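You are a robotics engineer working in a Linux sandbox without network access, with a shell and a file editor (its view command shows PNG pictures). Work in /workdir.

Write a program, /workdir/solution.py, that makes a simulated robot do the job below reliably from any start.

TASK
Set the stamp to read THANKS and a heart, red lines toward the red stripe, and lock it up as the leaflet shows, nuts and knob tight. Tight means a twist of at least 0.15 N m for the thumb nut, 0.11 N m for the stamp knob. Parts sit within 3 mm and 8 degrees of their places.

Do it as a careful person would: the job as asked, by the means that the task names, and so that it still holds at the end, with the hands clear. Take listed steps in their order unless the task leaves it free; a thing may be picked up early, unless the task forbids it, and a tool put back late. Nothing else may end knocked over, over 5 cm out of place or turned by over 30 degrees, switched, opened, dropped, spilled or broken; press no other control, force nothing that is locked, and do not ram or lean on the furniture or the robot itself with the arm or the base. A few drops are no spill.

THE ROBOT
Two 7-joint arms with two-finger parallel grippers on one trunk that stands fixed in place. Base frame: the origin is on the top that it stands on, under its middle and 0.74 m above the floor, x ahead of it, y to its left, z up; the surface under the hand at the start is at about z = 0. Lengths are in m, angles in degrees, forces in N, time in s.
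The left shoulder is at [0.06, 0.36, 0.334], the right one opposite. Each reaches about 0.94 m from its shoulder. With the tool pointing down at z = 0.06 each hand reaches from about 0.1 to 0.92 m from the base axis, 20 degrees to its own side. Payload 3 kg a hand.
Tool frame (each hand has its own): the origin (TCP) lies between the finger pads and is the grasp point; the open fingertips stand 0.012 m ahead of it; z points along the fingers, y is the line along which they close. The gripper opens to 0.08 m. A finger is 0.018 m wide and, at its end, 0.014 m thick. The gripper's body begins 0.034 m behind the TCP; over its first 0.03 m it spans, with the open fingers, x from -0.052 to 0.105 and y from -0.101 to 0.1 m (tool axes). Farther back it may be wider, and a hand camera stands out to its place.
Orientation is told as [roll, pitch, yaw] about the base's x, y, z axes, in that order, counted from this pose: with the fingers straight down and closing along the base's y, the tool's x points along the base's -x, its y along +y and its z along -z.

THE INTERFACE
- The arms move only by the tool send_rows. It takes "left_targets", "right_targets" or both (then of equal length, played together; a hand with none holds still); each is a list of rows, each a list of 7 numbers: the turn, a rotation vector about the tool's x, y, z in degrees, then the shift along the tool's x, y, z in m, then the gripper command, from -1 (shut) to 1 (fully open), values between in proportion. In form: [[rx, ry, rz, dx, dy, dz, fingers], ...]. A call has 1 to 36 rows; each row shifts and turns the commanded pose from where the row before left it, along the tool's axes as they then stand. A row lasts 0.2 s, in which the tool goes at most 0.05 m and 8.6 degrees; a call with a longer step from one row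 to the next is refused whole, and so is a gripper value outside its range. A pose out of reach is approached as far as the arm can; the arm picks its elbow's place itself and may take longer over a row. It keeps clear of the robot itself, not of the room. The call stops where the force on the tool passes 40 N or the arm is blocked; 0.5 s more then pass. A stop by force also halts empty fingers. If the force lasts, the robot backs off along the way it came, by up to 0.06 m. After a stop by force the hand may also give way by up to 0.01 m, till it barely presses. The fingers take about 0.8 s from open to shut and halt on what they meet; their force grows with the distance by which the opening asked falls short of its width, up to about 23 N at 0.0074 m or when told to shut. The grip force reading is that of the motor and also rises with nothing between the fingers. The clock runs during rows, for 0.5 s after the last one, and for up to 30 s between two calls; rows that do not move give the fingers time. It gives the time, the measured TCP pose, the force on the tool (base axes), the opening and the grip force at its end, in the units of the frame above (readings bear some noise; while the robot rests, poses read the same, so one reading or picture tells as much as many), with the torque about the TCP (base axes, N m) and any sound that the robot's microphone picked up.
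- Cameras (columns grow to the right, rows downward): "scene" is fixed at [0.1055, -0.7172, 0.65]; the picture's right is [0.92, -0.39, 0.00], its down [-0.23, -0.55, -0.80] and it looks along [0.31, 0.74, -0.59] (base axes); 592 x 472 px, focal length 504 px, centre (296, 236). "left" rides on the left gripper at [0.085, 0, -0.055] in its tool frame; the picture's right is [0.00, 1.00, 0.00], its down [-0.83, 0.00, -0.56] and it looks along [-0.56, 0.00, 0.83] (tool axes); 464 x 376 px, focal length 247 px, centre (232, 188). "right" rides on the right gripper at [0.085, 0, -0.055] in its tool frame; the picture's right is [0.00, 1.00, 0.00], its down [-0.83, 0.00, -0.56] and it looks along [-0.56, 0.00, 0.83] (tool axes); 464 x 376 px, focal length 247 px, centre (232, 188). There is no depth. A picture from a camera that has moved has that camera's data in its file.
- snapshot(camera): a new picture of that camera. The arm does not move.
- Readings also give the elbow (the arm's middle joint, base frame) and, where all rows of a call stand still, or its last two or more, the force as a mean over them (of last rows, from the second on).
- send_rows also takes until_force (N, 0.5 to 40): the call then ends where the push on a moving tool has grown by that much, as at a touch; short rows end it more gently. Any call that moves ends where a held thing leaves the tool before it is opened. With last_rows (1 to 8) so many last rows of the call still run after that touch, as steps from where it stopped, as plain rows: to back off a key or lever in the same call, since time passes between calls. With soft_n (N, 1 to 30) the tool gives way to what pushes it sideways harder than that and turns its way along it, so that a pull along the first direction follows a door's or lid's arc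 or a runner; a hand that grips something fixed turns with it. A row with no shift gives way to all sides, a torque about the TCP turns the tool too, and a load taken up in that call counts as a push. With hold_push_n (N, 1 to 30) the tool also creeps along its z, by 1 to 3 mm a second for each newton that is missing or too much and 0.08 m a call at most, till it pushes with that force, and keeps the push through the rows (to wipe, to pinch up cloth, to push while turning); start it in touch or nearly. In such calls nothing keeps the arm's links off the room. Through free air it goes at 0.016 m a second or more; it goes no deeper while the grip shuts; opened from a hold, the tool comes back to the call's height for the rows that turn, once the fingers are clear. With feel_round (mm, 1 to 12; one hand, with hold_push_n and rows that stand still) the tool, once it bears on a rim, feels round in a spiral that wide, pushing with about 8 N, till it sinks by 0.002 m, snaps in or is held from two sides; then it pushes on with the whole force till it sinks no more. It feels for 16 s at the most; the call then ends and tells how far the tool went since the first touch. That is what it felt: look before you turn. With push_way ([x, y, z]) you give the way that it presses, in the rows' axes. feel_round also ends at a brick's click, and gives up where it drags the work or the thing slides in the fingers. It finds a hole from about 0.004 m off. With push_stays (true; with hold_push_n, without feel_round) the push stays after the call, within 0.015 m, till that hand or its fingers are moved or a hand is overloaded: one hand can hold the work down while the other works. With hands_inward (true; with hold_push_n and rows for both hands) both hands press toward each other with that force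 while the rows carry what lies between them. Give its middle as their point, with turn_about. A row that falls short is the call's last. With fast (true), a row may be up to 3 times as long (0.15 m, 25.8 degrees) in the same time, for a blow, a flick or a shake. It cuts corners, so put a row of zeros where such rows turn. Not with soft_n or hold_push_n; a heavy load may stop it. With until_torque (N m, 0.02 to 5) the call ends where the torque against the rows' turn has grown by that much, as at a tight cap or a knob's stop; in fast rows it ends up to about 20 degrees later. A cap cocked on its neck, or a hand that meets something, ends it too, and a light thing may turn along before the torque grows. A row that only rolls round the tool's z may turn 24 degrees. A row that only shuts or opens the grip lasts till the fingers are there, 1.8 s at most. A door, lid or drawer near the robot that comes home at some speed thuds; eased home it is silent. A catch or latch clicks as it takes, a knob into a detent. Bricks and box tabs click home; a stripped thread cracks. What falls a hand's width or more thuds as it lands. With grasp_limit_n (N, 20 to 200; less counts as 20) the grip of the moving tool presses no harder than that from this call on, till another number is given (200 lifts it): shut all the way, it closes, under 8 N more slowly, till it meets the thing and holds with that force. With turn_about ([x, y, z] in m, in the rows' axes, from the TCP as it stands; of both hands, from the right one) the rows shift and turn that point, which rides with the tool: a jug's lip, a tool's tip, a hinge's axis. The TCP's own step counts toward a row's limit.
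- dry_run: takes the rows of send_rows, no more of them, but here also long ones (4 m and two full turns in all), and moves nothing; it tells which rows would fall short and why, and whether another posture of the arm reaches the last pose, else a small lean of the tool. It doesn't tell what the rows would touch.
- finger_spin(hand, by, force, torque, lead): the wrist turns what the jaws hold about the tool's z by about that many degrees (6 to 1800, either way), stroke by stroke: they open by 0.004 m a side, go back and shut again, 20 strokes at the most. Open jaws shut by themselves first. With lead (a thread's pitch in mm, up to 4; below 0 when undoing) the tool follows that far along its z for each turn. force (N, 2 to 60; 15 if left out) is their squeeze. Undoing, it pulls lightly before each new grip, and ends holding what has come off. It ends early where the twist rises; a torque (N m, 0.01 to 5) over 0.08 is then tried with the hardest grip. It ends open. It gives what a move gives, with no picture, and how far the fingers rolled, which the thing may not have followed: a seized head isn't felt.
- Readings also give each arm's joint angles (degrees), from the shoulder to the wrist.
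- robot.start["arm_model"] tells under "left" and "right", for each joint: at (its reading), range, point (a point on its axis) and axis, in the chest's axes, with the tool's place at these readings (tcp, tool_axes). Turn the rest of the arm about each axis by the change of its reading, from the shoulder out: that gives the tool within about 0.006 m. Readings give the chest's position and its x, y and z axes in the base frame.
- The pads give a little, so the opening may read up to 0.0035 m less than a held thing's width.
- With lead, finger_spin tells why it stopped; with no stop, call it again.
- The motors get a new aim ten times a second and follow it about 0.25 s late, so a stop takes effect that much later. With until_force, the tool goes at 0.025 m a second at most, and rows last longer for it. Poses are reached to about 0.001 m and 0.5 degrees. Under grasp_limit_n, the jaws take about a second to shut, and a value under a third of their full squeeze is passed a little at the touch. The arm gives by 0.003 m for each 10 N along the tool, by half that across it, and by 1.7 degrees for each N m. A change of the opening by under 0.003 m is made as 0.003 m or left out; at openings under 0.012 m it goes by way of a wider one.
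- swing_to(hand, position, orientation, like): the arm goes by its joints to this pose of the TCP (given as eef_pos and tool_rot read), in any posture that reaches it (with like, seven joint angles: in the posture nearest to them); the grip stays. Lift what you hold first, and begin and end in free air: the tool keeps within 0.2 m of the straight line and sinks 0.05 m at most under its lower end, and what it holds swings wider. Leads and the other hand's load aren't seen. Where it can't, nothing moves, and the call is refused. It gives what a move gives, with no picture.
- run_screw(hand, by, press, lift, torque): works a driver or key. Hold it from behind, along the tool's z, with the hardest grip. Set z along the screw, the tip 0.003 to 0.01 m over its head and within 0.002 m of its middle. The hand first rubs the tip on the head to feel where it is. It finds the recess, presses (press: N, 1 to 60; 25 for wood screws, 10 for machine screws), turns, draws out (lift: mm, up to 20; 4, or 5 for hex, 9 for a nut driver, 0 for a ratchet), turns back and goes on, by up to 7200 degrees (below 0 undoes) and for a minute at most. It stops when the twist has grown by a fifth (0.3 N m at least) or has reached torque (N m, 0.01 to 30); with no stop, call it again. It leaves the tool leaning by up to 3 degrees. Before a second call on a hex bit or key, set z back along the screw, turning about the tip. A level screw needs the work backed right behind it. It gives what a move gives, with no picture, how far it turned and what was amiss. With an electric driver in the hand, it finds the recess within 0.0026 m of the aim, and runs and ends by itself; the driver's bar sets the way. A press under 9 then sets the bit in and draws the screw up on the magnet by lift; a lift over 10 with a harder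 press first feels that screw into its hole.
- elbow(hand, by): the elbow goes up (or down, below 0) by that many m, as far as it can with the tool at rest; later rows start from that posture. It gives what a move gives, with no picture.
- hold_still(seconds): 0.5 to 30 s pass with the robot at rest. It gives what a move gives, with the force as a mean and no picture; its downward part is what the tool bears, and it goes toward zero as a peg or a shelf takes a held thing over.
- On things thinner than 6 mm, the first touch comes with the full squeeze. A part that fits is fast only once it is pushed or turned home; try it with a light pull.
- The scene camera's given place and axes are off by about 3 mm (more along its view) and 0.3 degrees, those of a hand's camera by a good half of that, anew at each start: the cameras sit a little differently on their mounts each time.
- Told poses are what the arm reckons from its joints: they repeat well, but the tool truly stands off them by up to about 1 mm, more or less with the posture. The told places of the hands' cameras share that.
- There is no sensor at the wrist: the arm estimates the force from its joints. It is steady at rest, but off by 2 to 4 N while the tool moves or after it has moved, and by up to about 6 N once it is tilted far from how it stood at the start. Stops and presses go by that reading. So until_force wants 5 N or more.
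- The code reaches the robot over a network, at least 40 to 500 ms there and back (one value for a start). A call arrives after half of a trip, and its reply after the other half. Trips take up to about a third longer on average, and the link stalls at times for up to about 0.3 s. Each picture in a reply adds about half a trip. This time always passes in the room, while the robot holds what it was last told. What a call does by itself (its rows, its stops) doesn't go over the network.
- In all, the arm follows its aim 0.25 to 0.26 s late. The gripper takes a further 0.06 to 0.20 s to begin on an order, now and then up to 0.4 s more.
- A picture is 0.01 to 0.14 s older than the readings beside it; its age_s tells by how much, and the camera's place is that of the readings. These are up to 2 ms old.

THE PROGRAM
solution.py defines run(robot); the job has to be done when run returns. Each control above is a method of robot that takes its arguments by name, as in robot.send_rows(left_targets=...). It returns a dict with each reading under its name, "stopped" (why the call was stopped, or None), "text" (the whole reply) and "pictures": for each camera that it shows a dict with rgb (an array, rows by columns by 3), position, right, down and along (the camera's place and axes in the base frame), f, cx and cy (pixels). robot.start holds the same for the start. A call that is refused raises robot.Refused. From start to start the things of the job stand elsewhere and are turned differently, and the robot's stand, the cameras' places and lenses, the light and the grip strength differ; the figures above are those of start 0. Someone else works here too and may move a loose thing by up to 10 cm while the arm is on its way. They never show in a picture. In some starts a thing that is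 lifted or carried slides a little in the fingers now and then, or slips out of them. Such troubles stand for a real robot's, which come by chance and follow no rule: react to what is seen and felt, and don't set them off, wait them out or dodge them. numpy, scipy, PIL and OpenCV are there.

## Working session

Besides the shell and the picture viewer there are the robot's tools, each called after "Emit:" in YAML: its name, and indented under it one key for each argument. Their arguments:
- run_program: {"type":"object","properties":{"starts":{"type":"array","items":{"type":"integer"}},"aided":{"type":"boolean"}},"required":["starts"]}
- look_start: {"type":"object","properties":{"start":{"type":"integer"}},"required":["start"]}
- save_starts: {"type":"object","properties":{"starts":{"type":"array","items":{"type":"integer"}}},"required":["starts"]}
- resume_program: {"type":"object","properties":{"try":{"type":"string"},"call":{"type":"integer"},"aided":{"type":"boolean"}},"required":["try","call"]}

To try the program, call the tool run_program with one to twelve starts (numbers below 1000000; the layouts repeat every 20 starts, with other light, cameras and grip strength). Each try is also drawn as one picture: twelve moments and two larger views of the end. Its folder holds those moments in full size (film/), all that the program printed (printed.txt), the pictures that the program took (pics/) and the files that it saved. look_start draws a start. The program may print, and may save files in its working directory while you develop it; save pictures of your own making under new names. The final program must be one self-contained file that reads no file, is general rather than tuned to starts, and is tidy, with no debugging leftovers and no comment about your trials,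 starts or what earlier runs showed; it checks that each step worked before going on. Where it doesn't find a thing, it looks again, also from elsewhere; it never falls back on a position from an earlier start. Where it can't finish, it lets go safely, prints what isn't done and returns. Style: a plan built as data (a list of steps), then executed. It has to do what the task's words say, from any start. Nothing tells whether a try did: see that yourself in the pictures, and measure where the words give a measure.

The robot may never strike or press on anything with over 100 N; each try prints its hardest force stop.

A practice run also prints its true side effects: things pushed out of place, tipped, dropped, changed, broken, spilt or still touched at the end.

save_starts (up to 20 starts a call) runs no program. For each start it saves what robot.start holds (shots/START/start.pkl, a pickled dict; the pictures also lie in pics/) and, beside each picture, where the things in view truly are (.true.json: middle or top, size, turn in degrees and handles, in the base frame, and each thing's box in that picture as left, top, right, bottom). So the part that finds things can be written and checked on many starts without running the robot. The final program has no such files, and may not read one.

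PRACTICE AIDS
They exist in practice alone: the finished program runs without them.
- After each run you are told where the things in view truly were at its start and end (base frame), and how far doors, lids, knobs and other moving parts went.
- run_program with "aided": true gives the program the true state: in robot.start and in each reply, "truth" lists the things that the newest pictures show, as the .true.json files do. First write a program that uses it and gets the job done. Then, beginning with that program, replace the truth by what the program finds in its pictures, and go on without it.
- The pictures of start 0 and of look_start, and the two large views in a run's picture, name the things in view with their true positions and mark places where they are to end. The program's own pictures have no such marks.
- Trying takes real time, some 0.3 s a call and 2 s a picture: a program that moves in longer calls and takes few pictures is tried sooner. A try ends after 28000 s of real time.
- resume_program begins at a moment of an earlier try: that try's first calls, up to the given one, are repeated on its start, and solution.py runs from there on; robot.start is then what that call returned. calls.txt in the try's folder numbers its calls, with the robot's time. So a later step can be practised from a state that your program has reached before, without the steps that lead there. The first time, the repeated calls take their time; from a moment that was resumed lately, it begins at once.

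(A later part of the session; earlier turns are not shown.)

```bash
cd /workdir; cat src/d_arm.py
```

```text
# ---------------------------------------------------------------- moving an arm

PARKED = np.array([-35.0, -25.0, 0.0, 140.0, 0.0, 65.0, -35.0])


class Setback(Exception):
    """Something did not go as planned; the step may be tried again."""


class NotFound(Exception):
    """Something that the job needs is nowhere to be seen."""


class Arm:
    """One arm with its gripper and camera."""

    def __init__(self, robot, name, readings):
        self.robot, self.name, self.readings = robot, name, readings
        self.chain = Chain(robot.start["arm_model"][name], np.array(readings["chest position"]))
        self.other = None
        self.aim, self.opening = self.tool, self.width
        self.load = np.zeros((0, 3))
        self.random = np.random.default_rng(0)
        self.mount = self.told_mount = inverse(self.tool) @ told_pose(robot.start["pictures"][name])
        self.pad_offsets, self.dead_ends = [], []

    def reading(self, what):
        return np.array(self.readings[f"{self.name}_{what}"], float)

    @property
    def tool(self):
        turn = Rotation.from_euler("xyz", self.reading("tool_rot"), degrees=True).as_matrix()
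        return pose(self.reading("eef_pos"), turn @ DOWNWARD)

    @property
    def joints(self):
        return self.reading("joint angles")

    @property
    def width(self):
        return float(self.reading("width"))

    def call(self, control, **arguments):
        reply = getattr(self.robot, control)(**arguments)
        self.readings.update(reply)
        return reply

    def look(self):
        picture = self.robot.snapshot(camera=self.name)["pictures"][self.name]
        if len(self.pad_offsets) < 3 and self.width > 0.07:
            self.calibrate(View(picture, self.tool, self.told_mount, self.width))
        return View(picture, self.tool, self.mount, self.width)

    def calibrate(self, view):
        """Corrects the camera's place on the hand by where it sees the finger pads."""
        guesses = [shifted(view.tool, far * view.camera[:3, 2]) for far in np.linspace(-0.01, 0.01, 41)]
        at, support = search(pads_shape(view.opening), guesses, view, 0.005, leeway(4, 0.001), level=False, margin=0)
        if support > 0.7:
            self.pad_offsets.append(apply(inverse(view.tool), at[:3, 3]))
            self.mount = shifted(self.told_mount, -np.median(self.pad_offsets, axis=0))

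    # -- short moves along a line

    def line(self, goal, step=0.03, rests=0, **options):
        """Moves along a straight line; tells why it stopped, or None."""
        shift = goal[:3, 3] - self.aim[:3, 3]
        turn = Rotation.from_matrix(self.aim[:3, :3].T @ goal[:3, :3]).as_rotvec()
        count = int(np.ceil(max(1, np.linalg.norm(shift) / step, np.linalg.norm(turn) / 0.13)))
        count = min(count, 36 - rests)
        fingers = float(np.clip(self.opening / 0.04 - 1, -1, 1))
        rows = []
        for i in range(count):
            axes = self.aim[:3, :3] @ Rotation.from_rotvec(turn * i / count).as_matrix()
            rows.append(np.r_[np.degrees(turn) / count, shift @ axes / count, fingers].tolist())
        rows += [[0.0] * 6 + [fingers]] * rests
        reply = self.call("send_rows", **{f"{self.name}_targets": rows}, **options)
        distance, turned = gap(self.tool, goal)
        if reply["stopped"] or "hold_push_n" in options:
            self.aim = self.tool
            return reply["stopped"]
        if distance > 0.004 or turned > 2:
            self.aim = self.tool
            self.dead_ends.append(self.joints)
            return "fell short"
        self.aim = goal
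        return None

    def move(self, goal, **options):
        stopped = self.line(goal, **options)
        if stopped:
            raise Setback(f"the {self.name} hand did not arrive: {stopped}")

    def centre_on(self, goal):
        """Moves gently to a pose close by, and again if an earlier push has left the arm's aim off."""
        self.move(goal, step=0.002, rests=1, until_force=15)
        if gap(self.tool, goal)[0] > 0.0012:
            self.aim = self.tool
            self.move(goal, step=0.002, rests=1, until_force=15)

    def rise(self, by):
        self.move(shifted(self.aim, by * UP), step=0.015)

    def grip(self, opening):
        self.opening = opening
        self.line(self.aim)

    # -- postures and long moves

    def room(self, joints, solids):
        """Clearance of the links from the room and the robot, for each posture."""
        balls = self.chain.balls(joints)
        links, ends, roots = (LINK_OF > 0) & (LINK_OF < 5), LINK_OF > 2, LINK_OF < 2

        def apart(mine, theirs, their_radii):
            d = np.linalg.norm(balls[:, mine, None] - theirs[:, None], axis=-1)
            return (d - RADII[mine, None] - their_radii).min((1, 2))

        return np.min([
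            (clearance(solids, balls[:, links], 0.12) - RADII[links]).min(1),
            (clearance([self.chain.plinth, self.other.chain.plinth], balls[:, ends], 0.12, table=False) - RADII[ends]).min(1),
            apart(ends, balls[:, roots], RADII[roots]),
            apart(LINK_OF > 0, self.other.chain.balls(PARKED), RADII),
            np.linalg.norm(balls[:, WRIST_BALL] - self.other.chain.shoulder, axis=1) - WRIST_FROM_SHOULDER], axis=0)

    def postures(self, tool, solids, near=None):
        """Clear postures for a pose with their costs, the best first."""
        joints = self.chain.solve(tool)
        if not len(joints):
            return joints, np.zeros(0)
        room = self.room(joints, solids)
        failures = np.zeros(len(joints))
        for dead_end in self.dead_ends:
            distance, turned = gap(tool, self.chain.tool(dead_end))
            failures += (np.abs(joints - dead_end).max(1) < 20) | (distance < 0.05 and turned < 7)
        cost = self.chain.strain(joints) + 40 * np.maximum(0, 0.03 - room) + 3 * failures
        if near is not None:
            cost += (((joints - near) / (150, 100, 150, 150, 150, 150, 500)) ** 2).sum(1)
        order = np.argsort(cost)
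        order = order[(room[order] > 0.005) & (failures[order] < 3)]
        return joints[order], cost[order]

    def posture(self, tools, solids, near=None):
        """The best posture for the first pose from which the others lie close by, and its cost."""
        first, costs = self.postures(tools[0], solids, near)
        for tool in tools[1:]:
            others, other_costs = self.postures(tool, solids) if len(first) else (first, costs)
            if not len(others):
                return None, np.inf
            change = np.abs(first[:, None] - others).max(2)
            costs = costs + (other_costs / 2 + np.where(change < 22, change / 40, np.inf)).min(1)
        if not len(first) or not np.isfinite(costs.min()):
            return None, np.inf
        return first[costs.argmin()], float(costs.min())

    def leg_rise(self, start, end, solids):
        """How high the tool rises between two postures, or None if that way is not clear."""
        count = int(np.abs(end - start).max() / 2.5) + 4
        joints = np.linspace(start, end, count)
        axes, origins = (part[:, 5] for part in self.chain.frames(joints))
        straight = np.linspace(origins[0], origins[-1], count)
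        if (np.linalg.norm(origins - straight, axis=1).max() > 0.16
                or origins[:, 2].min() < min(origins[0, 2], origins[-1, 2]) - 0.035):
            return None
        points = np.vstack([hand_points(self.width), self.load])[::2]
        hand = clearance(solids, origins[:, None] + points @ axes.transpose(0, 2, 1)).min(1)
        for room, wanted in ((hand, 0.012), (self.room(joints, solids), 0.005)):
            if room.min() < min(wanted, min(room[0], room[-1]) - 0.002):
                return None
        return origins[:, 2].max()

    def drawn_to(self, joints, place, direction):
        """A posture near the given one that has the tool near a place and a direction."""
        for _ in range(8):
            axes, origins = self.chain.frames(np.vstack([joints, joints + np.eye(7)]))
            state = np.hstack([origins[:, 5] * (0.4, 0.4, 1), 0.05 * axes[:, 5, :, 2]])
            slope = (state[1:] - state[0]).T
            miss = np.r_[place * (0.4, 0.4, 1), 0.05 * direction] - state[0]
            joints = joints + slope.T @ np.linalg.solve(slope @ slope.T + 1e-6 * np.eye(6), miss)
            joints = np.clip(joints, self.chain.low + 5, self.chain.high - 5)
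        return joints

    def routes(self, end, solids):
        """Clear chains of postures from here to the end: low and direct ones first."""
        start = self.joints
        a, b = self.chain.tool(start), self.chain.tool(end)
        low, high = max(a[2, 3], b[2, 3]) + 0.03, max(a[2, 3] + 0.01, b[2, 3] + 0.15)
        if not len(self.load):
            low = high = np.inf

        def between(legs, lift):
            return [self.drawn_to(start + t * (end - start),
                                  (1 - t) * a[:3, 3] + t * b[:3, 3] + lift * UP,
                                  unit((1 - t) * a[:3, 2] + t * b[:3, 2]))
                    for t in np.arange(1, legs) / legs]

        def over(lift):
            return [self.drawn_to(q, m[:3, 3] + lift * UP, m[:3, 2]) for q, m in ((start, a), (end, b))]

        def ways():
            for legs, lift in ((1, 0), (2, 0), (2, 0.015), (3, 0.015), (4, 0.015)):
                yield between(legs, lift), low
            for lift in (0.03, 0.06, 0.12, 0.2):
                up, down = over(lift)
                for legs in (1, 2, 3):
                    yield between(legs, lift), high
                    yield [up] + between(legs, lift) + [down], high
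            for spread in np.linspace(8, 45, 150):
                middle = between(2, 0.1)[0] + self.random.normal(0, spread, 7)
                middle = np.clip(middle, self.chain.low + 8, self.chain.high - 8)
                up, down = over(0.08)
                yield [up, middle, down], high

        for stops, ceiling in ways():
            chain = [start] + stops + [end]
            rises = (self.leg_rise(p, q, solids) for p, q in zip(chain, chain[1:]))
            if all(rise is not None and rise < ceiling for rise in rises):
                yield chain[1:]

    def swing(self, joints, tool=None):
        tool = self.chain.tool(joints) if tool is None else tool
        turn = Rotation.from_matrix(tool[:3, :3] @ DOWNWARD).as_euler("xyz", degrees=True)
        reply = self.call("swing_to", hand=self.name, position=tool[:3, 3].tolist(),
                          orientation=turn.tolist(), like=joints.tolist())
        if reply["stopped"] or gap(self.tool, tool)[0] > 0.005:
            self.aim = self.tool
            raise Setback(f"the {self.name} arm did not arrive: {reply['stopped']}")
        self.aim = tool

    def travel(self, end, solids, tool=None):
        """Goes through free air to a posture."""
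        for attempt in range(5):
            route = next(itertools.islice(self.routes(end, solids), 2 * attempt, None), None)
            if route is None:
                break
            try:
                for joints in route[:-1]:
                    self.swing(joints)
                return self.swing(end, tool)
            except self.robot.Refused:
                continue
        raise self.dead_end(end, f"the {self.name} arm finds no clear way")

    def dead_end(self, joints, reason):
        """A setback that counts against a posture when the next one is chosen."""
        self.dead_ends.append(joints)
        return Setback(reason)
```

```bash
cd /workdir; cat src/i_plan.py src/j_grips.py
```

```text
# ---------------------------------------------------------------- the plan

@dataclass
class Step:
    """A part and its place in the frame's axes."""
    title: str
    shape: Shape
    place: tuple
    entry: float
    glyph: str = None
    thread: float = 0.0
    torque: float = 0.0

    def suits(self, thing):
        return thing.shape is self.shape and (self.glyph is None or thing.glyph == self.glyph)


LEAD = 0.001
# entry: how far above its place the part first meets the stamp; thread: how far it then screws down.
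PLAN = [
    *(Step(f"set the {glyph} block", BLOCK, (x / 1000, 0, 0), entry=0.014, glyph=glyph)
      for glyph, x in zip([*"THANKS", HEART], WINDOWS)),
    Step("lay the plate over the studs", PLATE, (0, 0, 0.03), entry=0.015),
    *(Step(f"tighten the {side} thumb nut", NUT, (x / 1000, 0, 0.042), entry=0.003, thread=0.006, torque=0.24)
      for side, x in zip(("left", "right"), STUDS)),
    Step("tighten the knob", KNOB, (0, 0, 0.044), entry=0.003, thread=0.006, torque=0.2)]


# ---------------------------------------------------------------- choosing grips and places

@dataclass
class Purchase:
    """Where the TCP goes on a part's axis, upright and upside down, its width there, and how much higher will do."""
    height: float
    inverted: float
    width: float
    lift: float


GRIPS = {BLOCK: Purchase(0.029, 0.016, 0.018, 0.008), NUT: Purchase(0.011, 0.002, 0.0236, 0.007),
         KNOB: Purchase(0.034, 0.028, 0.034, 0.004), PLATE: Purchase(0.008, 0.0, 0.036, 0.007)}
BY_STUD = Purchase(0.0215, 0.0, 0.006, 0.003)
OPEN = 0.08
HOVER = 0.05
LEAST_ROOM = 0.001
PITCHES = (-46, 62)
LONGEST_DROP = 0.016
SEATING_LEAN = 16


@dataclass
class Reach:
    """A pose of the tool, with the posture in which an arm comes to it."""
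    cost: float
    tool: np.ndarray
    opening: float = OPEN
    arm: Arm = None
    posture: np.ndarray = None
    width: float = 0.0
    skew: float = 0.0
    is_seat: bool = False


def hand_room(tool, opening, solids):
    return clearance(solids, apply(tool, hand_points(opening)), 0.02).min()


def reached(arm, options, solids, rise, near=None, enough=4):
    """The best of some tool poses that an arm can come down to from above, or None."""
    found = []
    for option in sorted(options, key=lambda option: option.cost):
        if hand_room(option.tool, option.opening, solids) < LEAST_ROOM:
            continue
        tools = [shifted(option.tool, rise * UP), option.tool] if rise else [option.tool]
        posture, strain = arm.posture(tools, solids, near)
        if posture is not None:
            found.append(replace(option, cost=option.cost + strain, arm=arm, posture=posture))
        if len(found) == enough:
            break
    return min(found, key=lambda reach: reach.cost, default=None)


def viewpoints(mount, point, distance, side, solids):
    """Tool poses whose camera sees a point from about the given side."""
    options = []
    for yaw, pitch in itertools.product(range(-180, 180, 30), range(-16, 65, 10)):
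        tool = tool_pose((0, 0, 0), yaw, pitch)
        camera = tool @ mount
        sight = unit(camera[:3, 2] - 0.12 * camera[:3, 1])
        tool, off = shifted(tool, point - camera[:3, 3] - distance * sight), angle(-sight, side)
        if off < 28 and hand_room(tool, OPEN, solids) > 0.012:
            options.append(Reach(off / 25 + abs(pitch) / 60 + abs(yaw) / 360, tool))
    return options


def closing_lines(thing):
    """Level lines along which the fingers can close on a thing: (direction, grip point, purchase, pitches)."""
    purchase, axes, lean = GRIPS[thing.shape], thing.at[:3, :3].T, tilt(thing.at)
    point = apply(thing.at, (purchase.inverted if lean > 135 else purchase.height) * UP)
    pitches = range(-45, 56, 5) if lean > 20 else range(-30, 51, 10)
    if thing.shape is PLATE:
        lines = [axes[1]]
    elif thing.shape is BLOCK:
        lines = [axis for axis in axes[:2] if abs(axis[2]) < 0.5]
    elif 6 < lean < 174:
        lines = [np.cross(axes[2], UP)]
    else:
        lines = rot(2, np.arange(0, 180, 22.5))[:, 0]
    ways = [(line, point, purchase, pitches) for line in lines]
    if thing.shape is BLOCK and abs(lean - 90) < 20:
        ways.append((axes[2], thing.middle + 0.003 * UP, replace(purchase, width=0.03), [0]))
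    if thing.shape is PLATE:
        ways += [(line, apply(thing.at, BY_STUD.height * UP), BY_STUD, range(-20, 21, 10)) for line in axes[:2]]
    return ways


def grips(thing, solids, skews=(0,)):
    """The grips on a thing that leave the hand clear, the most natural first.

    A skew is the angle by which the fingers close askew to the thing.
    """
    found = []
    for (line, point, purchase, pitches), side, skew in itertools.product(closing_lines(thing), (-90, 90), skews):
        yaw, width = wrap(heading(line) + side + skew), purchase.width
        lifts = np.arange(0, purchase.lift + 0.0005, 0.001)
        for pitch, spare in itertools.product(pitches, (0.024, 0.016) if skew else (0.014, 0.006)):
            tool = tool_pose(point, yaw, pitch)
            hand = apply(tool, hand_points(width + spare))
            clear = lifts[clearance(solids, hand + lifts[:, None, None] * UP, 0.01).min(1) > LEAST_ROOM + 0.0003]
            if len(clear) and not (found and np.allclose(found[-1].tool, shifted(tool, clear[0] * UP))):
                cost = abs(pitch) / 12 + abs(yaw) / 360 + abs(skew) / 10 + 150 * clear[0] + 60 * max(0, 0.014 - spare)
                cost += 4 * (purchase is BY_STUD)
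                found.append(Reach(cost, shifted(tool, clear[0] * UP), width + spare, width=width, skew=skew))
    return sorted(found, key=lambda grip: grip.cost)


def pinched(thing, tool, width):
    """A thing's pose in the tool's axes once the fingers have centred it and, unless it is round, squared it."""
    hold, centre = inverse(tool) @ thing.at, thing.shape.middle
    axes = hold[:3, :3].T
    if thing.shape is BLOCK:
        line = axes[np.abs(axes[:, 1]).argmax()]
        hold = pose(turn=turn_onto(line, line * (0, 1, 0))) @ hold
    elif thing.shape is PLATE:
        line = axes[2 if width == BY_STUD.width else 0]
        hold = pose(turn=turn_onto(line, line * (1, 0, 1))) @ hold
    else:
        centre = GRIPS[thing.shape].height * UP
    return shifted(hold, -apply(hold, centre) * (0, 1, 0))


def measured_hold(shape, hold, view, screens, is_lifted):
    """A held part's pose in the tool's axes as a view shows it, and its support.

    One view tells little of depth. So the part is taken to be at the height where it rested till
    it is lifted, and then to stay put or slide straight down, unless something else fits far better.
    """
    closing = view.tool[:3, 1]
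    level = unit(np.cross(UP, closing))
    axes = np.column_stack([level, closing, np.cross(level, closing)])
    sideways, rolling, pivoting = (1.0, 5.0, 2.0) if shape is PLATE else (0.4, 1.0, 0.4)

    def best(offsets, along, down, pivoting, handicap):
        prior = leeway((along, sideways, down), (rolling, pivoting, 0.7), axes)
        guesses = [nudged(view.tool @ hold, np.r_[axes @ (x, 0, z), np.radians(pitch) * closing]) for x, z, pitch in offsets]
        at, support = max((fit(shape, at, view, prior, screens, (4, 2.5, 1.2), margin=0) for at in guesses),
                          key=lambda pair: pair[1])
        return support - handicap, support, inverse(view.tool) @ at

    fits = [best(itertools.product((0, -0.003, 0.003), (0, 0.003, 0.006), (0, -10, 10)), 1.0, 1.0, 3.0, 0.25)]
    if is_lifted:
        fits += [best([(0, 0, 0)], 0.15, 0.15, pivoting, 0.0),
                 best([(0, z, 0) for z in (0.001, 0.003, 0.005, 0.008)], 0.1, 1.5, pivoting, 0.03)]
    else:
        fits += [best([(x, 0, 0) for x in (0, -0.002, 0.002)], 2.0, 0.1, pivoting, 0.0)]
    _, support, hold = max(fits, key=lambda entry: entry[0])
    return hold, support


def seats(step, frame, hold, opening):
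    """Tool poses that put a held part in its place; there are none for a plate held by its stud."""
    if opening < GRIPS[step.shape].width:
        return []
    turns = {BLOCK: [0], PLATE: [0, 180]}.get(step.shape, range(0, 360, 30))
    tools = [frame @ pose(step.place, rot(2, turn)) @ inverse(hold) for turn in turns]
    lean = angle(tools[0][:3, 2], -UP)
    opening = min(opening, GRIPS[step.shape].width + 0.007)
    return [Reach(lean / 8, tool, opening, is_seat=True) for tool in tools if lean < SEATING_LEAN]


def free_spots(bench, thing):
    """Some open spots on the board near a thing, with their costs."""
    grid = np.array(list(itertools.product(range(-330, 331, 20), range(-150, 91, 20), [0]))) / 1000
    spots = apply(bench.frame, grid)
    room = np.min([solid.distance(spots + 0.008 * UP) for solid in bench.obstacles(thing)], axis=0)
    far = np.linalg.norm((spots - thing.middle)[:, :2], axis=1)
    costs = 3 * far + 40 * np.maximum(0, 0.08 - room) + 10 * np.maximum(0, np.abs(spots[:, 1]) - 0.28)
    chosen = []
    for index in np.argsort(costs):
        if all(np.linalg.norm(spots[index] - other) > 0.07 for other, _ in chosen) and len(chosen) < 8:
            chosen.append((spots[index], costs[index]))
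    return chosen


def free_places(bench, thing, lean, spots):
    """Poses in which a thing would rest on the board, clear of all else, with their costs."""
    places, board, obstacles = [], bench.fixed([BOARD]), bench.obstacles(thing)
    for (spot, cost), bearing in itertools.product(spots, range(0, 360, 30)):
        at = thing.shape.resting(spot, lean, bearing)
        outline = apply(at, thing.shape.skin[::3])
        if clearance(obstacles, outline, 0.03, table=False).min() > 0.02 and floor(board, outline).min() > 0:
            places.append((at, cost))
    return places


def set_downs(shape, lean, places, hold, opening):
    """Tool poses that set a held part down in one of some poses with the given tilt."""
    axis, pointer = DOWNWARD @ hold[:3, 2], 2 if lean else 0
    if abs(axis[1]) > 0.7:
        pitches = [0] if lean == 90 else []
    else:
        pitches = {wrap(side * lean - np.degrees(np.arctan2(axis[0], axis[2]))) for side in (-1, 1)}
    options = []
    for pitch in pitches:
        tool = tool_pose((0, 0, 0), 0, pitch)
        if not lean:
            tool = pose(turn=turn_onto((tool @ hold)[:3, 2], UP)) @ tool
        held = tool @ hold
        foot = np.r_[apply(held, shape.middle)[:2], apply(held, shape.skin)[:, 2].min()]
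        drop = max(0.0, foot[2] + 0.0005 - apply(tool, hand_points(opening))[:, 2].min())
        if not PITCHES[0] < pitch < PITCHES[1] or drop > (LONGEST_DROP if lean else 0.001):
            continue
        for at, cost in places:
            spot = np.r_[apply(at, shape.middle)[:2], BOARD_TOP + 0.001 + drop]
            turn = rot(2, heading(at[:3, pointer]) - heading(held[:3, pointer]))
            options.append(Reach(cost + abs(pitch) / 12 + 300 * drop, pose(spot, turn) @ shifted(tool, -foot), opening))
    return options


def transfers(arms, thing, destination, others, skews=(0,)):
    """The grips from which an arm can bring a thing to a destination; the cost is that of both ends."""
    solids = others + thing.solids
    for grip in grips(thing, solids, skews):
        targets = destination(pinched(thing, grip.tool, grip.width), grip.opening)
        for arm in arms if targets else []:
            take = reached(arm, [grip], solids, HOVER, arm.joints)
            give = take and reached(arm, targets, others, HOVER, take.posture, enough=3)
            if give:
                yield replace(take, cost=take.cost + give.cost)


def destinations(arms, bench, thing, step):
    """Where a thing may go, the best first; each is a function from its hold to tool poses.

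    A thing that can't go to its place is stood up on an open spot; if that can't be done at once,
    it is laid down where a hand can get at it better.
    """
    shape, spots, others = thing.shape, free_spots(bench, thing), bench.solids(thing)

    def can_be_raised(at, lean):
        spot = [(np.r_[apply(at, shape.middle)[:2], BOARD_TOP], 0)]
        ways = (partial(set_downs, shape, less, free_places(bench, thing, less, spot)) for less in shape.tilts if less < lean)
        return any(any(transfers(arms, Thing(shape, at), way, others)) for way in ways)

    @cache
    def places(lean, is_choosy):
        every = free_places(bench, thing, lean, spots)
        return list(itertools.islice((place for place in every if can_be_raised(place[0], lean)), 6)) if is_choosy else every

    def to_board(lean, is_choosy, hold, opening):
        return set_downs(shape, lean, places(lean, is_choosy), hold, opening)

    def to_place(hold, opening):
        is_known = step.suits(thing) and (thing.sharpness or not step.glyph)
        return seats(step, bench.frame, hold, opening) if is_known else []

    leans = sorted({min(lean, 90) for lean in shape.tilts if lean})
    return [to_place, partial(to_board, 0, False)] + [
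        partial(to_board, lean, is_choosy) for is_choosy in (True, False) for lean in leans]
```

```bash
cd /workdir; cat src/k_job.py
```

```text
# ---------------------------------------------------------------- doing the job

FAR, CLOSE, LAST_LOOK = 0.26, 0.16, 0.026
FIRST_LOOKS = [(0.33, 0.0), (0.3, 0.15), (0.3, -0.15), (0.3, 0.3), (0.3, -0.3), (0.38, 0.07), (0.38, -0.07)]
# Where the camera is aimed, in the frame's axes: over the board, and then all round it.
SURVEY = [(0, -0.13), (-0.19, -0.13), (-0.38, -0.13), (-0.38, 0.05), (-0.19, 0.05),
          (0, 0.05), (0.19, 0.05), (0.38, 0.05), (0.38, -0.13), (0.19, -0.13)]
WIDER_SURVEY = list(itertools.product((-0.57, -0.45, -0.28, -0.1, 0.1, 0.28, 0.45, 0.57), (-0.22, -0.04, 0.13)))
ATTEMPTS = 16


class Job:
    """Carries out the plan with one arm at a time, while the other is parked."""

    def __init__(self, robot):
        readings = dict(robot.start)
        self.arms = [Arm(robot, name, readings) for name in ("left", "right")]
        self.arms[0].other, self.arms[1].other = self.arms[::-1]
        self.bench = Bench([arm.chain.plinth for arm in self.arms])
        self.arm = self.held = self.hold = self.grip = self.last_place = None
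        self.destinations = []

    # -- moving and looking

    def park(self):
        if self.arm:
            self.arm.travel(PARKED, self.bench.solids())
            self.arm = None

    def go(self, reach, rise=0.0):
        if self.arm is not reach.arm:
            self.park()
            self.arm = reach.arm
        self.arm.travel(reach.posture, self.bench.solids(self.held), shifted(reach.tool, rise * UP))

    def best_reach(self, options_of, rise=0.0):
        """The best of the poses open to either arm; the one at work is preferred."""
        found = [reached(arm, options_of(arm), self.bench.solids(), rise, arm.joints) for arm in self.arms]
        return min(filter(None, found), key=lambda reach: reach.cost + 1.5 * (reach.arm is not self.arm), default=None)

    def look(self):
        view = self.look_at_hold() if self.held else self.arm.look()
        self.bench.notice(view)
        return view

    def look_at_hold(self, is_lifted=True):
        view = self.arm.look()
        self.check_width()
        hold, support = measured_hold(self.held.shape, self.hold, view, self.bench.screens(self.held), is_lifted)
        if support < 0.4:
            raise Setback(f"the {self.held.shape.name} is not to be made out in the fingers")
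        self.carry(hold)
        return view

    def look_at(self, point, distance, side=UP):
        """Takes a view of a point, or gives None if neither camera gets there."""
        for _ in range(2):
            reach = self.best_reach(lambda arm: viewpoints(arm.mount, point, distance, side, self.bench.solids()))
            if reach is None:
                return None
            try:
                self.go(reach)
                return self.look()
            except Setback as setback:
                print(f"looking round: {setback}")

    def survey(self):
        for self.arm in self.arms:
            self.arm.grip(OPEN)
            self.arm.rise(max(0.0, 0.33 - self.arm.tool[2, 3]))
            self.park()
        for x, y in FIRST_LOOKS:
            if self.bench.frame is None:
                self.look_at(np.array([x, y, 0.0]), 0.3)
        if self.bench.frame is None:
            raise NotFound("the frame is not to be found")
        for x, y in SURVEY:
            self.look_at(apply(self.bench.frame, (x, y, 0)), FAR)

    # -- finding parts

    def unread_blocks(self):
        return [thing for thing in self.bench.things if thing.shape is BLOCK and thing.is_loose and not thing.sharpness]

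    def searches(self, step, offsets):
        """Ways to look for a step's part, from where it was last seen outward: (point, distance, side)."""
        places, tried = [apply(self.bench.frame, (x, y, 0)) for x, y in offsets], []
        if self.last_place is not None:
            yield self.last_place, FAR, UP
            places.sort(key=lambda place: np.linalg.norm(place - self.last_place))
        for place in places:
            while step.glyph and (blocks := [block for block in self.unread_blocks() if block not in tried]):
                tried.append(blocks[0])
                yield blocks[0].middle, CLOSE, unit(blocks[0].at[:3, 2] + 1.05 * UP)
            yield place, FAR, UP

    def seen_closely(self, thing):
        """Looks at a thing from close by; it is forgotten if it doesn't show."""
        self.last_place = thing.middle
        view = self.look_at(thing.middle, CLOSE) or self.look_at(thing.middle, FAR)
        if thing in self.bench.things and thing.last_view is not view:
            self.bench.things.remove(thing)
        return thing in self.bench.things

    def find(self, step):
        """The thing that a step calls for; failing that, a block whose label can't be seen."""
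        home = apply(self.bench.frame, step.place)
        for offsets in (SURVEY, WIDER_SURVEY):
            for way in itertools.chain(self.searches(step, offsets), [None]):
                for _ in range(4):
                    things = [thing for thing in self.bench.things if thing.is_loose and step.suits(thing)]
                    thing = min(things, key=lambda thing: np.linalg.norm(thing.middle - home), default=None)
                    if thing and self.seen_closely(thing) and step.suits(thing):
                        return thing
                if way:
                    self.look_at(*way)
            for thing in self.unread_blocks() if step.glyph else []:
                if self.seen_closely(thing) and (step.suits(thing) or thing in self.unread_blocks()):
                    return thing
        raise NotFound(f"no {step.shape.name} for it is to be found")

    # -- taking

    def choose_grip(self, thing, step):
        """The arm and grip with which a thing gets nearest to its place."""
        self.destinations = destinations(self.arms, self.bench, thing, step)
        for skews, destination in itertools.product([(0,), (-15, 15), (-30, 30)], self.destinations):
            ways = list(itertools.islice(transfers(self.arms, thing, destination, self.bench.solids(thing), skews), 10))
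            if ways:
                return min(ways, key=lambda way: way.cost + 0.5 * (way.arm is not self.arm) + way.arm.random.uniform(0, 0.3))
        raise Setback(f"no hand gets at the {thing.shape.name}")

    def take(self, thing, step):
        planned, expected = self.choose_grip(thing, step), thing.at
        self.go(planned, HOVER)
        self.look()
        if thing not in self.bench.things or apart(thing.shape, thing.at, expected) > 0.006:
            raise Setback(f"the {thing.shape.name} is no longer where it was")
        arm, options = self.arm, [grip for grip in grips(thing, self.bench.solids(), [planned.skew])
                                  if grip.width == planned.width and gap(grip.tool, planned.tool)[1] < 9]
        if not options:
            raise arm.dead_end(arm.joints, f"the chosen grip on the {thing.shape.name} is not clear")
        self.grip = min(options, key=lambda grip: gap(grip.tool, planned.tool)[1] + grip.cost / 10)
        arm.opening = self.grip.opening
        arm.move(shifted(self.grip.tool, HOVER * UP), rests=3)
        arm.move(shifted(self.grip.tool, 0.035 * UP), step=0.008)
        if stopped := arm.line(self.grip.tool, step=0.003, rests=1, until_force=8):
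            if gap(arm.tool, self.grip.tool)[0] > 0.003:
                raise arm.dead_end(arm.joints, f"the fingers do not get down to the {thing.shape.name}: {stopped}")
            arm.rise(0.001)
        arm.grip(0.0)
        if not self.grips_right():
            arm.grip(self.grip.opening)
            raise arm.dead_end(arm.joints, f"the fingers missed the {thing.shape.name}")
        self.held, thing.is_loose = thing, False
        self.carry(pinched(thing, arm.tool, self.grip.width))
        self.look_at_hold(is_lifted=False)
        arm.move(shifted(arm.aim, HOVER * UP), step=0.006)

    def grips_right(self):
        return -0.0045 < self.arm.width - self.grip.width < 0.0025

    def check_width(self):
        if not self.grips_right():
            raise Setback(f"the {self.held.shape.name} has slipped")

    def carry(self, hold):
        self.hold, self.held.at = hold, self.arm.tool @ hold
        self.arm.load = apply(hold, self.held.shape.skin)

    # -- putting

    def let_go(self, opening):
        thing = self.held
        thing.at, thing.doubt, thing.is_loose = self.arm.tool @ self.hold, 0.003, True
        self.held, self.arm.load, self.last_place = None, np.zeros((0, 3)), thing.middle
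        self.arm.grip(opening)

    def withdraw(self):
        """Lifts the hand clear of everything and, if it is empty, opens it."""
        lowest = apply(self.arm.tool, np.vstack([hand_points(self.arm.width), self.arm.load]))[:, 2].min()
        tops = floor(self.bench.low_solids(t for t in self.bench.things if t is not self.held),
                     self.arm.tool[None, :3, 3], 0.01)
        self.arm.move(shifted(self.arm.aim, max(0.0, max(0.07, tops[0] + 0.025) - lowest) * UP), step=0.008)
        if not self.held:
            self.arm.grip(OPEN)

    def deliver(self, step, may_seat):
        """Takes the held thing to its place or, failing that, to an open spot; tells if it is in place."""
        self.look()
        solids = self.bench.solids(self.held)
        for destination in self.destinations[0 if may_seat else 1:]:
            reach = reached(self.arm, destination(self.hold, self.grip.opening), solids, HOVER, self.arm.joints)
            if reach:
                self.seat(step, reach) if reach.is_seat else self.set_down(reach)
                return reach.is_seat
        self.put_back()
        return False

    def set_down(self, reach):
        arm, target = self.arm, reach.tool @ self.hold
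        self.go(reach, HOVER)
        self.look()
        tool, outline = target @ inverse(self.hold), apply(target, self.held.shape.skin)
        if (hand_room(tool, reach.opening, self.bench.solids(self.held)) < 0
                or clearance(self.bench.obstacles(self.held), outline, table=False).min() < 0.005):
            raise Setback("the open spot is no longer clear")
        arm.move(shifted(tool, HOVER * UP))
        arm.move(shifted(tool, 0.008 * UP), step=0.006, until_force=10)
        if arm.line(shifted(tool, -0.001 * UP), step=0.001, rests=1, until_force=5):
            arm.rise(0.0006)
        self.let_go(reach.opening)
        self.withdraw()

    def put_back(self):
        """Sets the held thing down where it was taken from."""
        arm = self.arm
        reach = reached(arm, [replace(self.grip, opening=arm.width)], self.bench.solids(self.held), HOVER, arm.joints)
        if reach:
            self.go(reach, HOVER)
        arm.line(shifted(arm.aim, (self.grip.tool[2, 3] - arm.aim[2, 3]) * UP), step=0.002, until_force=6)
        self.let_go(self.grip.opening)
        self.withdraw()

    def seat(self, step, reach):
        """Lowers the held part into its window or onto its studs, and lets go of it there."""
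        arm, bench, tool = self.arm, self.bench, reach.tool
        place = inverse(bench.frame) @ tool @ self.hold
        self.go(reach, HOVER)
        for height in (HOVER, LAST_LOOK):
            arm.move(shifted(tool, height * UP), step=0.008, rests=1)
            view = self.look()
            bench.refit_frame(view, step.place)
            if step.shape is KNOB:
                bench.frame = shifted(bench.frame, bench.stud_offset(view))
            tool = bench.frame @ place @ inverse(self.hold)
            if (angle(tool[:3, 2], -UP) > SEATING_LEAN + 5
                    or hand_room(tool, reach.opening, bench.solids(self.held)) < 0):
                raise Setback(f"the {step.shape.name} has slid too far in the fingers")
            if height == HOVER:
                arm.move(shifted(tool, height * UP))
        arm.move(shifted(tool, (step.entry + 0.004) * UP), step=0.004, rests=1)
        arm.line(shifted(tool, -0.001 * UP), step=0.001, rests=1, until_force=6)
        is_high = arm.tool[2, 3] > tool[2, 3] + (0.001 if step.thread else 0.003)
        if is_high or step.thread:
            arm.line(arm.aim, rests=2, hold_push_n=6, feel_round=4 if is_high else 2, push_way=(-arm.aim[2, :3]).tolist())
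        self.check_width()
        if arm.tool[2, 3] > tool[2, 3] + 0.002:
            raise Setback(f"the {step.shape.name} does not go home")
        self.let_go(reach.opening)

    def screw_down(self, step):
        """Turns a part that rests on its stud till it is tight."""
        purchase = GRIPS[step.shape]
        centre = apply(self.bench.frame, step.place) + max(0.014, purchase.height) * UP
        if np.linalg.norm(self.arm.tool[:3, 3] - centre) > 0.015:
            options = [Reach(0, tool_pose(centre, yaw), purchase.width + 0.012) for yaw in range(0, 360, 30)]
            reach = self.best_reach(lambda arm: options, HOVER)
            if reach is None:
                raise Setback(f"no hand gets at the {step.shape.name}")
            self.go(reach, HOVER)
            self.arm.grip(reach.opening)
        arm, advance, stopped = self.arm, 0.0, None
        for _ in range(6):
            arm.centre_on(tool_pose(centre - min(advance, step.thread) * UP, heading(-arm.aim[:3, 0])))
            reply = arm.call("finger_spin", hand=arm.name, by=1800, lead=1000 * LEAD, torque=step.torque)
            arm.aim, arm.opening, stopped = arm.tool, arm.width, reply["stopped"]
            advance += LEAD * reply.get("fingers rolled", 0) / 360
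            if stopped:
                break
        if "torque" not in (stopped or ""):
            raise Setback(f"the {step.shape.name} does not tighten: {stopped}")

    # -- checking

    def shows_in_place(self, step, view, depths):
        """Whether a view shows a step's part in its place, screwed down by one of the depths."""
        home = self.bench.frame @ pose(step.place)
        near = [thing for thing in self.bench.things if thing.is_loose and thing.shape is step.shape
                and np.linalg.norm(thing.middle - apply(home, step.shape.middle)) < 0.012]
        screens = self.bench.screens(near[0] if near else None)
        for at in (shifted(home, -depth * UP) for depth in depths):
            seen, support = fit(step.shape, at, view, leeway(0.7, (1, 1, 2)), screens, (5, 3, 2, 1.2))
            is_there = support > 0.45 and apart(step.shape, seen, at) < 0.0025 and looks_like(step.shape, seen, view)
            if is_there and step.glyph:
                reading = read_label(view, seen, screens)
                is_there = reading is not None and reading[0] == step.glyph and reading[1][0, 0] > 0.5
            if is_there:
                self.bench.things = [thing for thing in self.bench.things if thing not in near]
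                self.bench.things.append(Thing(step.shape, at, 0.001, step.glyph, sharpness=1.0))
                return True
        return False

    def is_in_place(self, step, depths):
        """Looks at a step's place from where the hand is and, in doubt, from two other sides."""
        if self.shows_in_place(step, self.arm.look(), depths):
            return True
        middle = apply(self.bench.frame, step.place + step.shape.middle)
        for side in ((0.5, -0.3, 1), (-0.5, -0.3, 1)):
            view = self.look_at(middle, CLOSE, unit(self.bench.frame[:3, :3] @ side))
            if view and self.shows_in_place(step, view, depths):
                return True
        return False

    def may_be_in_place(self, step):
        """Whether the part was last known at its place, so that it may have stayed there."""
        return (self.last_place is not None and not self.held
                and np.linalg.norm((self.last_place - apply(self.bench.frame, step.place))[:2]) < 0.012)

    def secure(self, step):
        """Tightens a part that is in place, checks it by eye, and counts it as fixed."""
        if step.thread:
            self.screw_down(step)
        self.withdraw()
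        if not self.is_in_place(step, [step.thread]):
            raise Setback(f"the {step.shape.name} does not sit as it should")
        self.bench.things[-1].is_loose = False

    # -- whole steps

    def recover(self):
        """Gets the hand into free air after a setback, and notes a lost part."""
        if self.held and self.arm.width < self.grip.width / 2:
            self.last_place = self.arm.tool[:3, 3] * (1, 1, 0)
            self.bench.things.remove(self.held)
            self.held, self.arm.load = None, np.zeros((0, 3))
        if self.arm:
            with suppress(Setback):
                self.withdraw()

    def do(self, step):
        self.last_place, failures = None, 0
        for arm in self.arms:
            arm.dead_ends.clear()
        for _ in range(ATTEMPTS):
            try:
                if self.may_be_in_place(step) and self.is_in_place(step, np.linspace(0, step.thread, 3)):
                    return self.secure(step)
                if not self.held:
                    self.take(self.find(step), step)
                    failures = 0
                if failures > 2:
                    self.put_back()
                elif self.deliver(step, may_seat=failures < 2):
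                    return self.secure(step)
            except Setback as setback:
                print(f"{step.title}: {setback}")
                failures += 1
                self.recover()
        raise Setback("it failed too often")

    def finish(self):
        """Leaves the hands empty and clear."""
        for _ in range(3):
            try:
                if self.held:
                    self.put_back()
                return self.park()
            except Setback as setback:
                print(f"clearing the hands: {setback}")
                self.recover()


def run(robot):
    job, undone = Job(robot), list(PLAN)
    try:
        job.survey()
        while undone:
            job.do(undone[0])
            print(f"done: {undone.pop(0).title}")
    except (Setback, NotFound, robot.Refused) as reason:
        print(f"stopped: {reason}")
        print("not done: " + "; ".join(step.title for step in undone))
    job.finish()
```

```bash
cd /workdir; cat dev/seg.sh; sed -n 1,60p dev/shim.py; bash dev/seg.sh runs/028_start49 125 172 | cut -c1-330 | head -90
```

```text
#!/bin/bash
# seg.sh RUN FROM TO [width]
f=/workdir/runs/$1/log.txt
sed -n "$(grep -n "^  #$2 " $f | cut -d: -f1),$(grep -n "^  #$3 " $f | cut -d: -f1)p" $f | grep -v -E "^< look cpu|snapshot" | sed -E "s/ J\[[^]]*\]//; s/send_rows/rows/; s/cpu[0-9.]+ //; s/, 'push_way[^}]*//" | cut -c1-${4:-170}

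# ======== development shim (not part of the final program)
import pickle as _pk, time as _tm, traceback as _tb
_LOG=open('log.txt','w'); _REC=open('rec.pkl','wb'); _print=print
np.set_printoptions(precision=4,suppress=True,linewidth=200)
def print(*a,**k): _print(*a,file=_LOG,flush=True)
class _Spy:
    def __init__(s,r):
        s.r=r; s.start=r.start; s.Refused=r.Refused; s.n=0; s.last=r.start
        if 'left' not in s.start['pictures'] or 'right' not in s.start['pictures']:
            s.start=dict(r.start); s.start.update(r.hold_still(seconds=0.5)); s.start['pictures']={c:r.snapshot(camera=c)['pictures'][c] for c in('left','right','scene')}
        _pk.dump(s.start,_REC)
    def __getattr__(s,name):
        def f(**k):
            s.n+=1
            h=k.get('hand') or k.get('camera') or ('left' if 'left_targets' in k else 'right')
            o={a:b for a,b in k.items() if a not in('hand','left_targets','right_targets','position','orientation','like','camera')}
            try: r=getattr(s.r,name)(**k)
            except s.r.Refused as e:
                print(f'  #{s.n} {name} {h} REFUSED {e}',np.round(k.get('position',[]),3),np.round(k.get('like',[]))); _pk.dump((name,k,str(e)),_REC); _REC.flush(); raise
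            s.last=r
            q=dict(r)
            if q.get('pictures'): q['pictures']={c:dict(p,rgb=cv2.imencode('.png',np.asarray(p['rgb']))[1]) for c,p in q['pictures'].items()}
            _pk.dump((name,k,q),_REC); _REC.flush()
            if h+'_eef_pos' in r:
                ex=[x[:150] for x in r['text'].split('\n') if not x.startswith(('left_','right_','chest','clock','right joints','left joints'))]
                J=np.round(r[h+'_joint angles']).astype(int).tolist()
                dj=f" dJ{np.abs(np.array(r[h+'_joint angles'])-k['like']).max():.0f}" if 'like' in k else ''
                print(f"  #{s.n} {name} {h[0]} t{r['clock']:.0f} {r[h+'_eef_pos']} {r[h+'_tool_rot']} F{r[h+'_contact_force']} w{r[h+'_width']} J{J}{dj}".replace(', ',','),o or '',ex or '')
            else: print(f'  #{s.n} {name} {h}')
            return r
        return f
_run=run
def run(robot):
    t=_tm.time()
    try: _run(_Spy(robot))
    except Exception:
        print(_tb.format_exc()); _print('CRASH',_tb.format_exc()[-400:])
    print('real time',_tm.time()-t,'cpu',_tm.process_time())grep: /workdir/runs/runs/028_start49/log.txt: No such file or directory
grep: /workdir/runs/runs/028_start49/log.txt: No such file or directory
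sed: -e expression #1, char 1: unknown command: ','
```

```bash
cd /workdir; bash dev/seg.sh 028_start49 125 172 260 | head -90; grep -E "^  #(138|139|14[0-9]) " runs/028_start49/log.txt | cut -c1-420
```

```text
  #125 rows r t237 [0.4025,0.1099,0.083] [0.3,0.0,90.4] F[-1.1,0.5,-0.5] w0.0796  
< shows_in_place True
done: set the N block
> do set the K block
  #127 swing_to r t240 [0.4007,-0.2432,0.222] [0.5,1.9,47.6] F[0.2,0.0,-1.3] w0.0796 dJ1  
  #128 swing_to r t242 [0.3971,-0.5964,0.3607] [0.0,0.0,0.2] F[3.2,-0.6,-3.2] w0.0796 dJ2  
  #129 swing_to l t245 [0.3617,0.5296,0.0955] [0.2,-16.0,-60.2] F[-1.1,-1.5,2.5] w0.0801 dJ3  
  #131 swing_to l t251 [0.4155,0.5182,0.0827] [0.1,24.0,-0.1] F[-0.8,-2.0,1.1] w0.0801 dJ2  
< find K@[0.367,0.519,0.009]t90| letter k block err(tool) [0.6 0.9 0.2] tilt 90.0/90 yaw 33.5/33.0
> take block set the K block
< choose_grip left cost11.4 open0.044 z0.0200 lean0
  #133 swing_to l t262 [0.3675,0.5187,0.0698] [0.1,0.0,33.5] F[-0.5,-2.8,1.7] w0.0801 dJ3  
  #135 rows l t267 [0.368,0.5176,0.0697] [0.1,0.1,32.4] F[0.0,-2.4,1.1] w0.044  
  #136 rows l t268 [0.3679,0.5179,0.0549] [0.1,0.1,32.4] F[-1.2,-0.7,-0.1] w0.044  
  #137 rows l t271 [0.3679,0.518,0.0202] [0.1,0.1,32.4] F[-0.1,1.1,0.0] w0.044 {'until_force': 8} 
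  #138 rows l t272 [0.3679,0.5179,0.0201] [0.1,0.1,32.4] F[-0.1,1.2,0.0] w0.0288  
  hold support 0.70 moved [-1.9 -0.1 -0. ] 0.2deg
< look_at_hold [ -1.8 -15.1  11.1] ax[ 0.2 89.8] | letter k block err(tool) [-0.7  0.5  1. ] tilt 90.0/90 yaw 32.6/34.0
  #140 rows l t276 [0.3676,0.5179,0.0705] [0.1,0.1,32.4] F[-1.8,-0.4,1.5] w0.0288  
  hold support 0.77 moved [-0.   0.1  1. ] 0.2deg
< look_at_hold [ -1.8 -14.9  12.1] ax[ 0.1 89.9] | letter k block err(tool) [-0.5  0.8  0.6] tilt 89.9/90 yaw 32.5/33.0
> set_down 
  #142 swing_to left REFUSED it found no way there; nothing moved [0.373 0.319 0.078] [  84.  -50.  -99.  163.  -84.   50. -149.]
  #143 swing_to l t281 [0.3974,0.5262,0.1094] [-1.9,-5.3,27.9] F[-1.4,-0.8,0.8] w0.0286 dJ1  
  #144 swing_to left REFUSED it found no way there; nothing moved [0.402 0.334 0.116] [  79.  -51.  -90.  160.  -76.   54. -149.]
  #145 swing_to l t282 [0.4094,0.4821,0.1121] [-3.2,2.4,-32.0] F[-0.3,-0.9,0.0] w0.0286 dJ1  
  #146 swing_to left REFUSED it found no way there; nothing moved [0.421 0.436 0.122] [ 61. -14. -80. 160. -29.  26. -92.]
  #147 swing_to l t284 [0.4131,0.4853,0.1418] [-4.9,5.8,-27.5] F[-0.8,-0.9,0.2] w0.0286 dJ1  
  #148 swing_to left REFUSED it found no way there; nothing moved [0.402 0.334 0.116] [  79.  -51.  -90.  160.  -76.   54. -149.]
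  #149 swing_to l t285 [0.4131,0.4862,0.1716] [-5.2,6.7,-24.7] F[-0.6,-1.2,1.0] w0.0286 dJ1  
  #150 swing_to left REFUSED it found no way there; nothing moved [0.401 0.402 0.139] [  64.  -23.  -77.  157.  -31.   46. -107.]
set the K block: the left arm finds no clear way
> recover
  #151 rows l t286 [0.4131,0.4861,0.1714] [-5.2,6.7,-24.7] F[-0.7,-1.1,1.1] w0.0286  
  hold support 0.77 moved [-0.2 -0.   1.5] 0.6deg
< look_at_hold [ -2.  -14.9  13.6] ax[-0.1 89.4] | letter k block err(tool) [-0.2 -0.   1.1] tilt 94.6/95 yaw -24.8/-24.0
> set_down 
  #153 swing_to left REFUSED it found no way there; nothing moved [0.374 0.32  0.079] [  83.  -52.  -98.  163.  -84.   51. -119.]
  #154 swing_to left REFUSED it found no way there; nothing moved [0.406 0.402 0.139] [ 69. -18. -80. 154. -24.  49. -92.]
  #155 swing_to l t290 [0.4094,0.4473,0.1624] [-11.0,7.1,-50.9] F[-0.1,1.0,-1.0] w0.0286 dJ3  
  #156 swing_to left REFUSED it found no way there; nothing moved [0.406 0.402 0.139] [ 69. -18. -80. 154. -24.  49. -92.]
  #157 swing_to l t291 [0.4105,0.4475,0.1928] [-11.3,7.8,-48.6] F[-2.1,-0.1,0.5] w0.0286 dJ2  
  #158 swing_to left REFUSED it found no way there; nothing moved [0.401 0.335 0.117] [  79.  -52.  -90.  160.  -76.   55. -119.]
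set the K block: the left arm finds no clear way
> recover
  #159 rows l t293 [0.4105,0.4475,0.1926] [-11.3,7.8,-48.6] F[-2.2,0.1,0.6] w0.0286  
  hold support 0.78 moved [0. 0. 0.] 0.2deg
< look_at_hold [ -1.9 -14.9  13.6] ax[ 0.  89.5] | letter k block err(tool) [-0.8  0.4  0.6] tilt 100.7/101 yaw -48.6/-48.0
> set_down 
  #161 swing_to left REFUSED it found no way there; nothing moved [0.406 0.382 0.134] [  79.  -13.  -85.  152.  -18.   51. -130.]
  #162 swing_to l t297 [0.4065,0.4075,0.1687] [-18.4,-1.7,-93.3] F[-0.2,-0.6,0.1] w0.0286 dJ1  
  #163 swing_to left REFUSED it found no way there; nothing moved [0.389 0.36  0.132] [  70.  -31.  -79.  160.  -45.   46. -147.]
  #164 swing_to l t299 [0.4052,0.3862,0.1603] [-19.0,-8.6,-115.1] F[0.0,0.4,-0.4] w0.0286 dJ2  
  #165 swing_to left REFUSED it found no way there; nothing moved [0.4   0.361 0.138] [  78.  -20.  -82.  153.  -25.   53. -147.]
  #166 swing_to l t300 [0.4068,0.3866,0.1904] [-20.3,-7.9,-111.6] F[-0.7,-0.3,-0.1] w0.0286 dJ2  
  #167 swing_to left REFUSED it found no way there; nothing moved [0.402 0.334 0.118] [  79.  -50.  -90.  160.  -75.   53. -179.]
  #168 swing_to l t302 [0.4069,0.3868,0.2209] [-21.0,-7.4,-109.5] F[-0.4,-0.5,-0.5] w0.0286 dJ1  
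  #169 swing_to left REFUSED it found no way there; nothing moved [0.403 0.35  0.164] [  79.  -20.  -79.  149.  -21.   62. -156.]
set the K block: the left arm finds no clear way
> recover
  #170 rows l t303 [0.4069,0.3868,0.2206] [-21.0,-7.4,-109.5] F[-0.4,-0.4,-0.5] w0.0286  
> put_back
  #171 swing_to l t306 [0.368,0.5177,0.0696] [-0.1,0.1,32.5] F[1.0,-2.7,-0.9] w0.0286 dJ2  
  #172 rows l t312 [0.3678,0.5179,0.0218] [-0.1,0.0,32.4] F[-0.9,0.3,-1.1] w0.0286 {'until_force': 6} ["stopped in row 25 (left hand): the force on the tool changed by as much as was asked; the commanded pose now lies on the row's line, as far along as t"]
  #138 send_rows l t272 [0.3679,0.5179,0.0201] [0.1,0.1,32.4] F[-0.1,1.2,0.0] w0.0288 J[35,30,-45,154,78,21,-51]  
  #139 snapshot left
  #140 send_rows l t276 [0.3676,0.5179,0.0705] [0.1,0.1,32.4] F[-1.8,-0.4,1.5] w0.0288 J[52,19,-65,160,57,21,-35]  
  #141 snapshot left
  #142 swing_to left REFUSED it found no way there; nothing moved [0.373 0.319 0.078] [  84.  -50.  -99.  163.  -84.   50. -149.]
  #143 swing_to l t281 [0.3974,0.5262,0.1094] [-1.9,-5.3,27.9] F[-1.4,-0.8,0.8] w0.0286 J[68,14,-84,160,50,19,-35] dJ1  
  #144 swing_to left REFUSED it found no way there; nothing moved [0.402 0.334 0.116] [  79.  -51.  -90.  160.  -76.   54. -149.]
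  #145 swing_to l t282 [0.4094,0.4821,0.1121] [-3.2,2.4,-32.0] F[-0.3,-0.9,0.0] w0.0286 J[78,7,-93,159,17,27,-64] dJ1  
  #146 swing_to left REFUSED it found no way there; nothing moved [0.421 0.436 0.122] [ 61. -14. -80. 160. -29.  26. -92.]
  #147 swing_to l t284 [0.4131,0.4853,0.1418] [-4.9,5.8,-27.5] F[-0.8,-0.9,0.2] w0.0286 J[88,16,-103,155,25,40,-64] dJ1  
  #148 swing_to left REFUSED it found no way there; nothing moved [0.402 0.334 0.116] [  79.  -51.  -90.  160.  -76.   54. -149.]
  #149 swing_to l t285 [0.4131,0.4862,0.1716] [-5.2,6.7,-24.7] F[-0.6,-1.2,1.0] w0.0286 J[93,24,-109,153,29,48,-66] dJ1  
```

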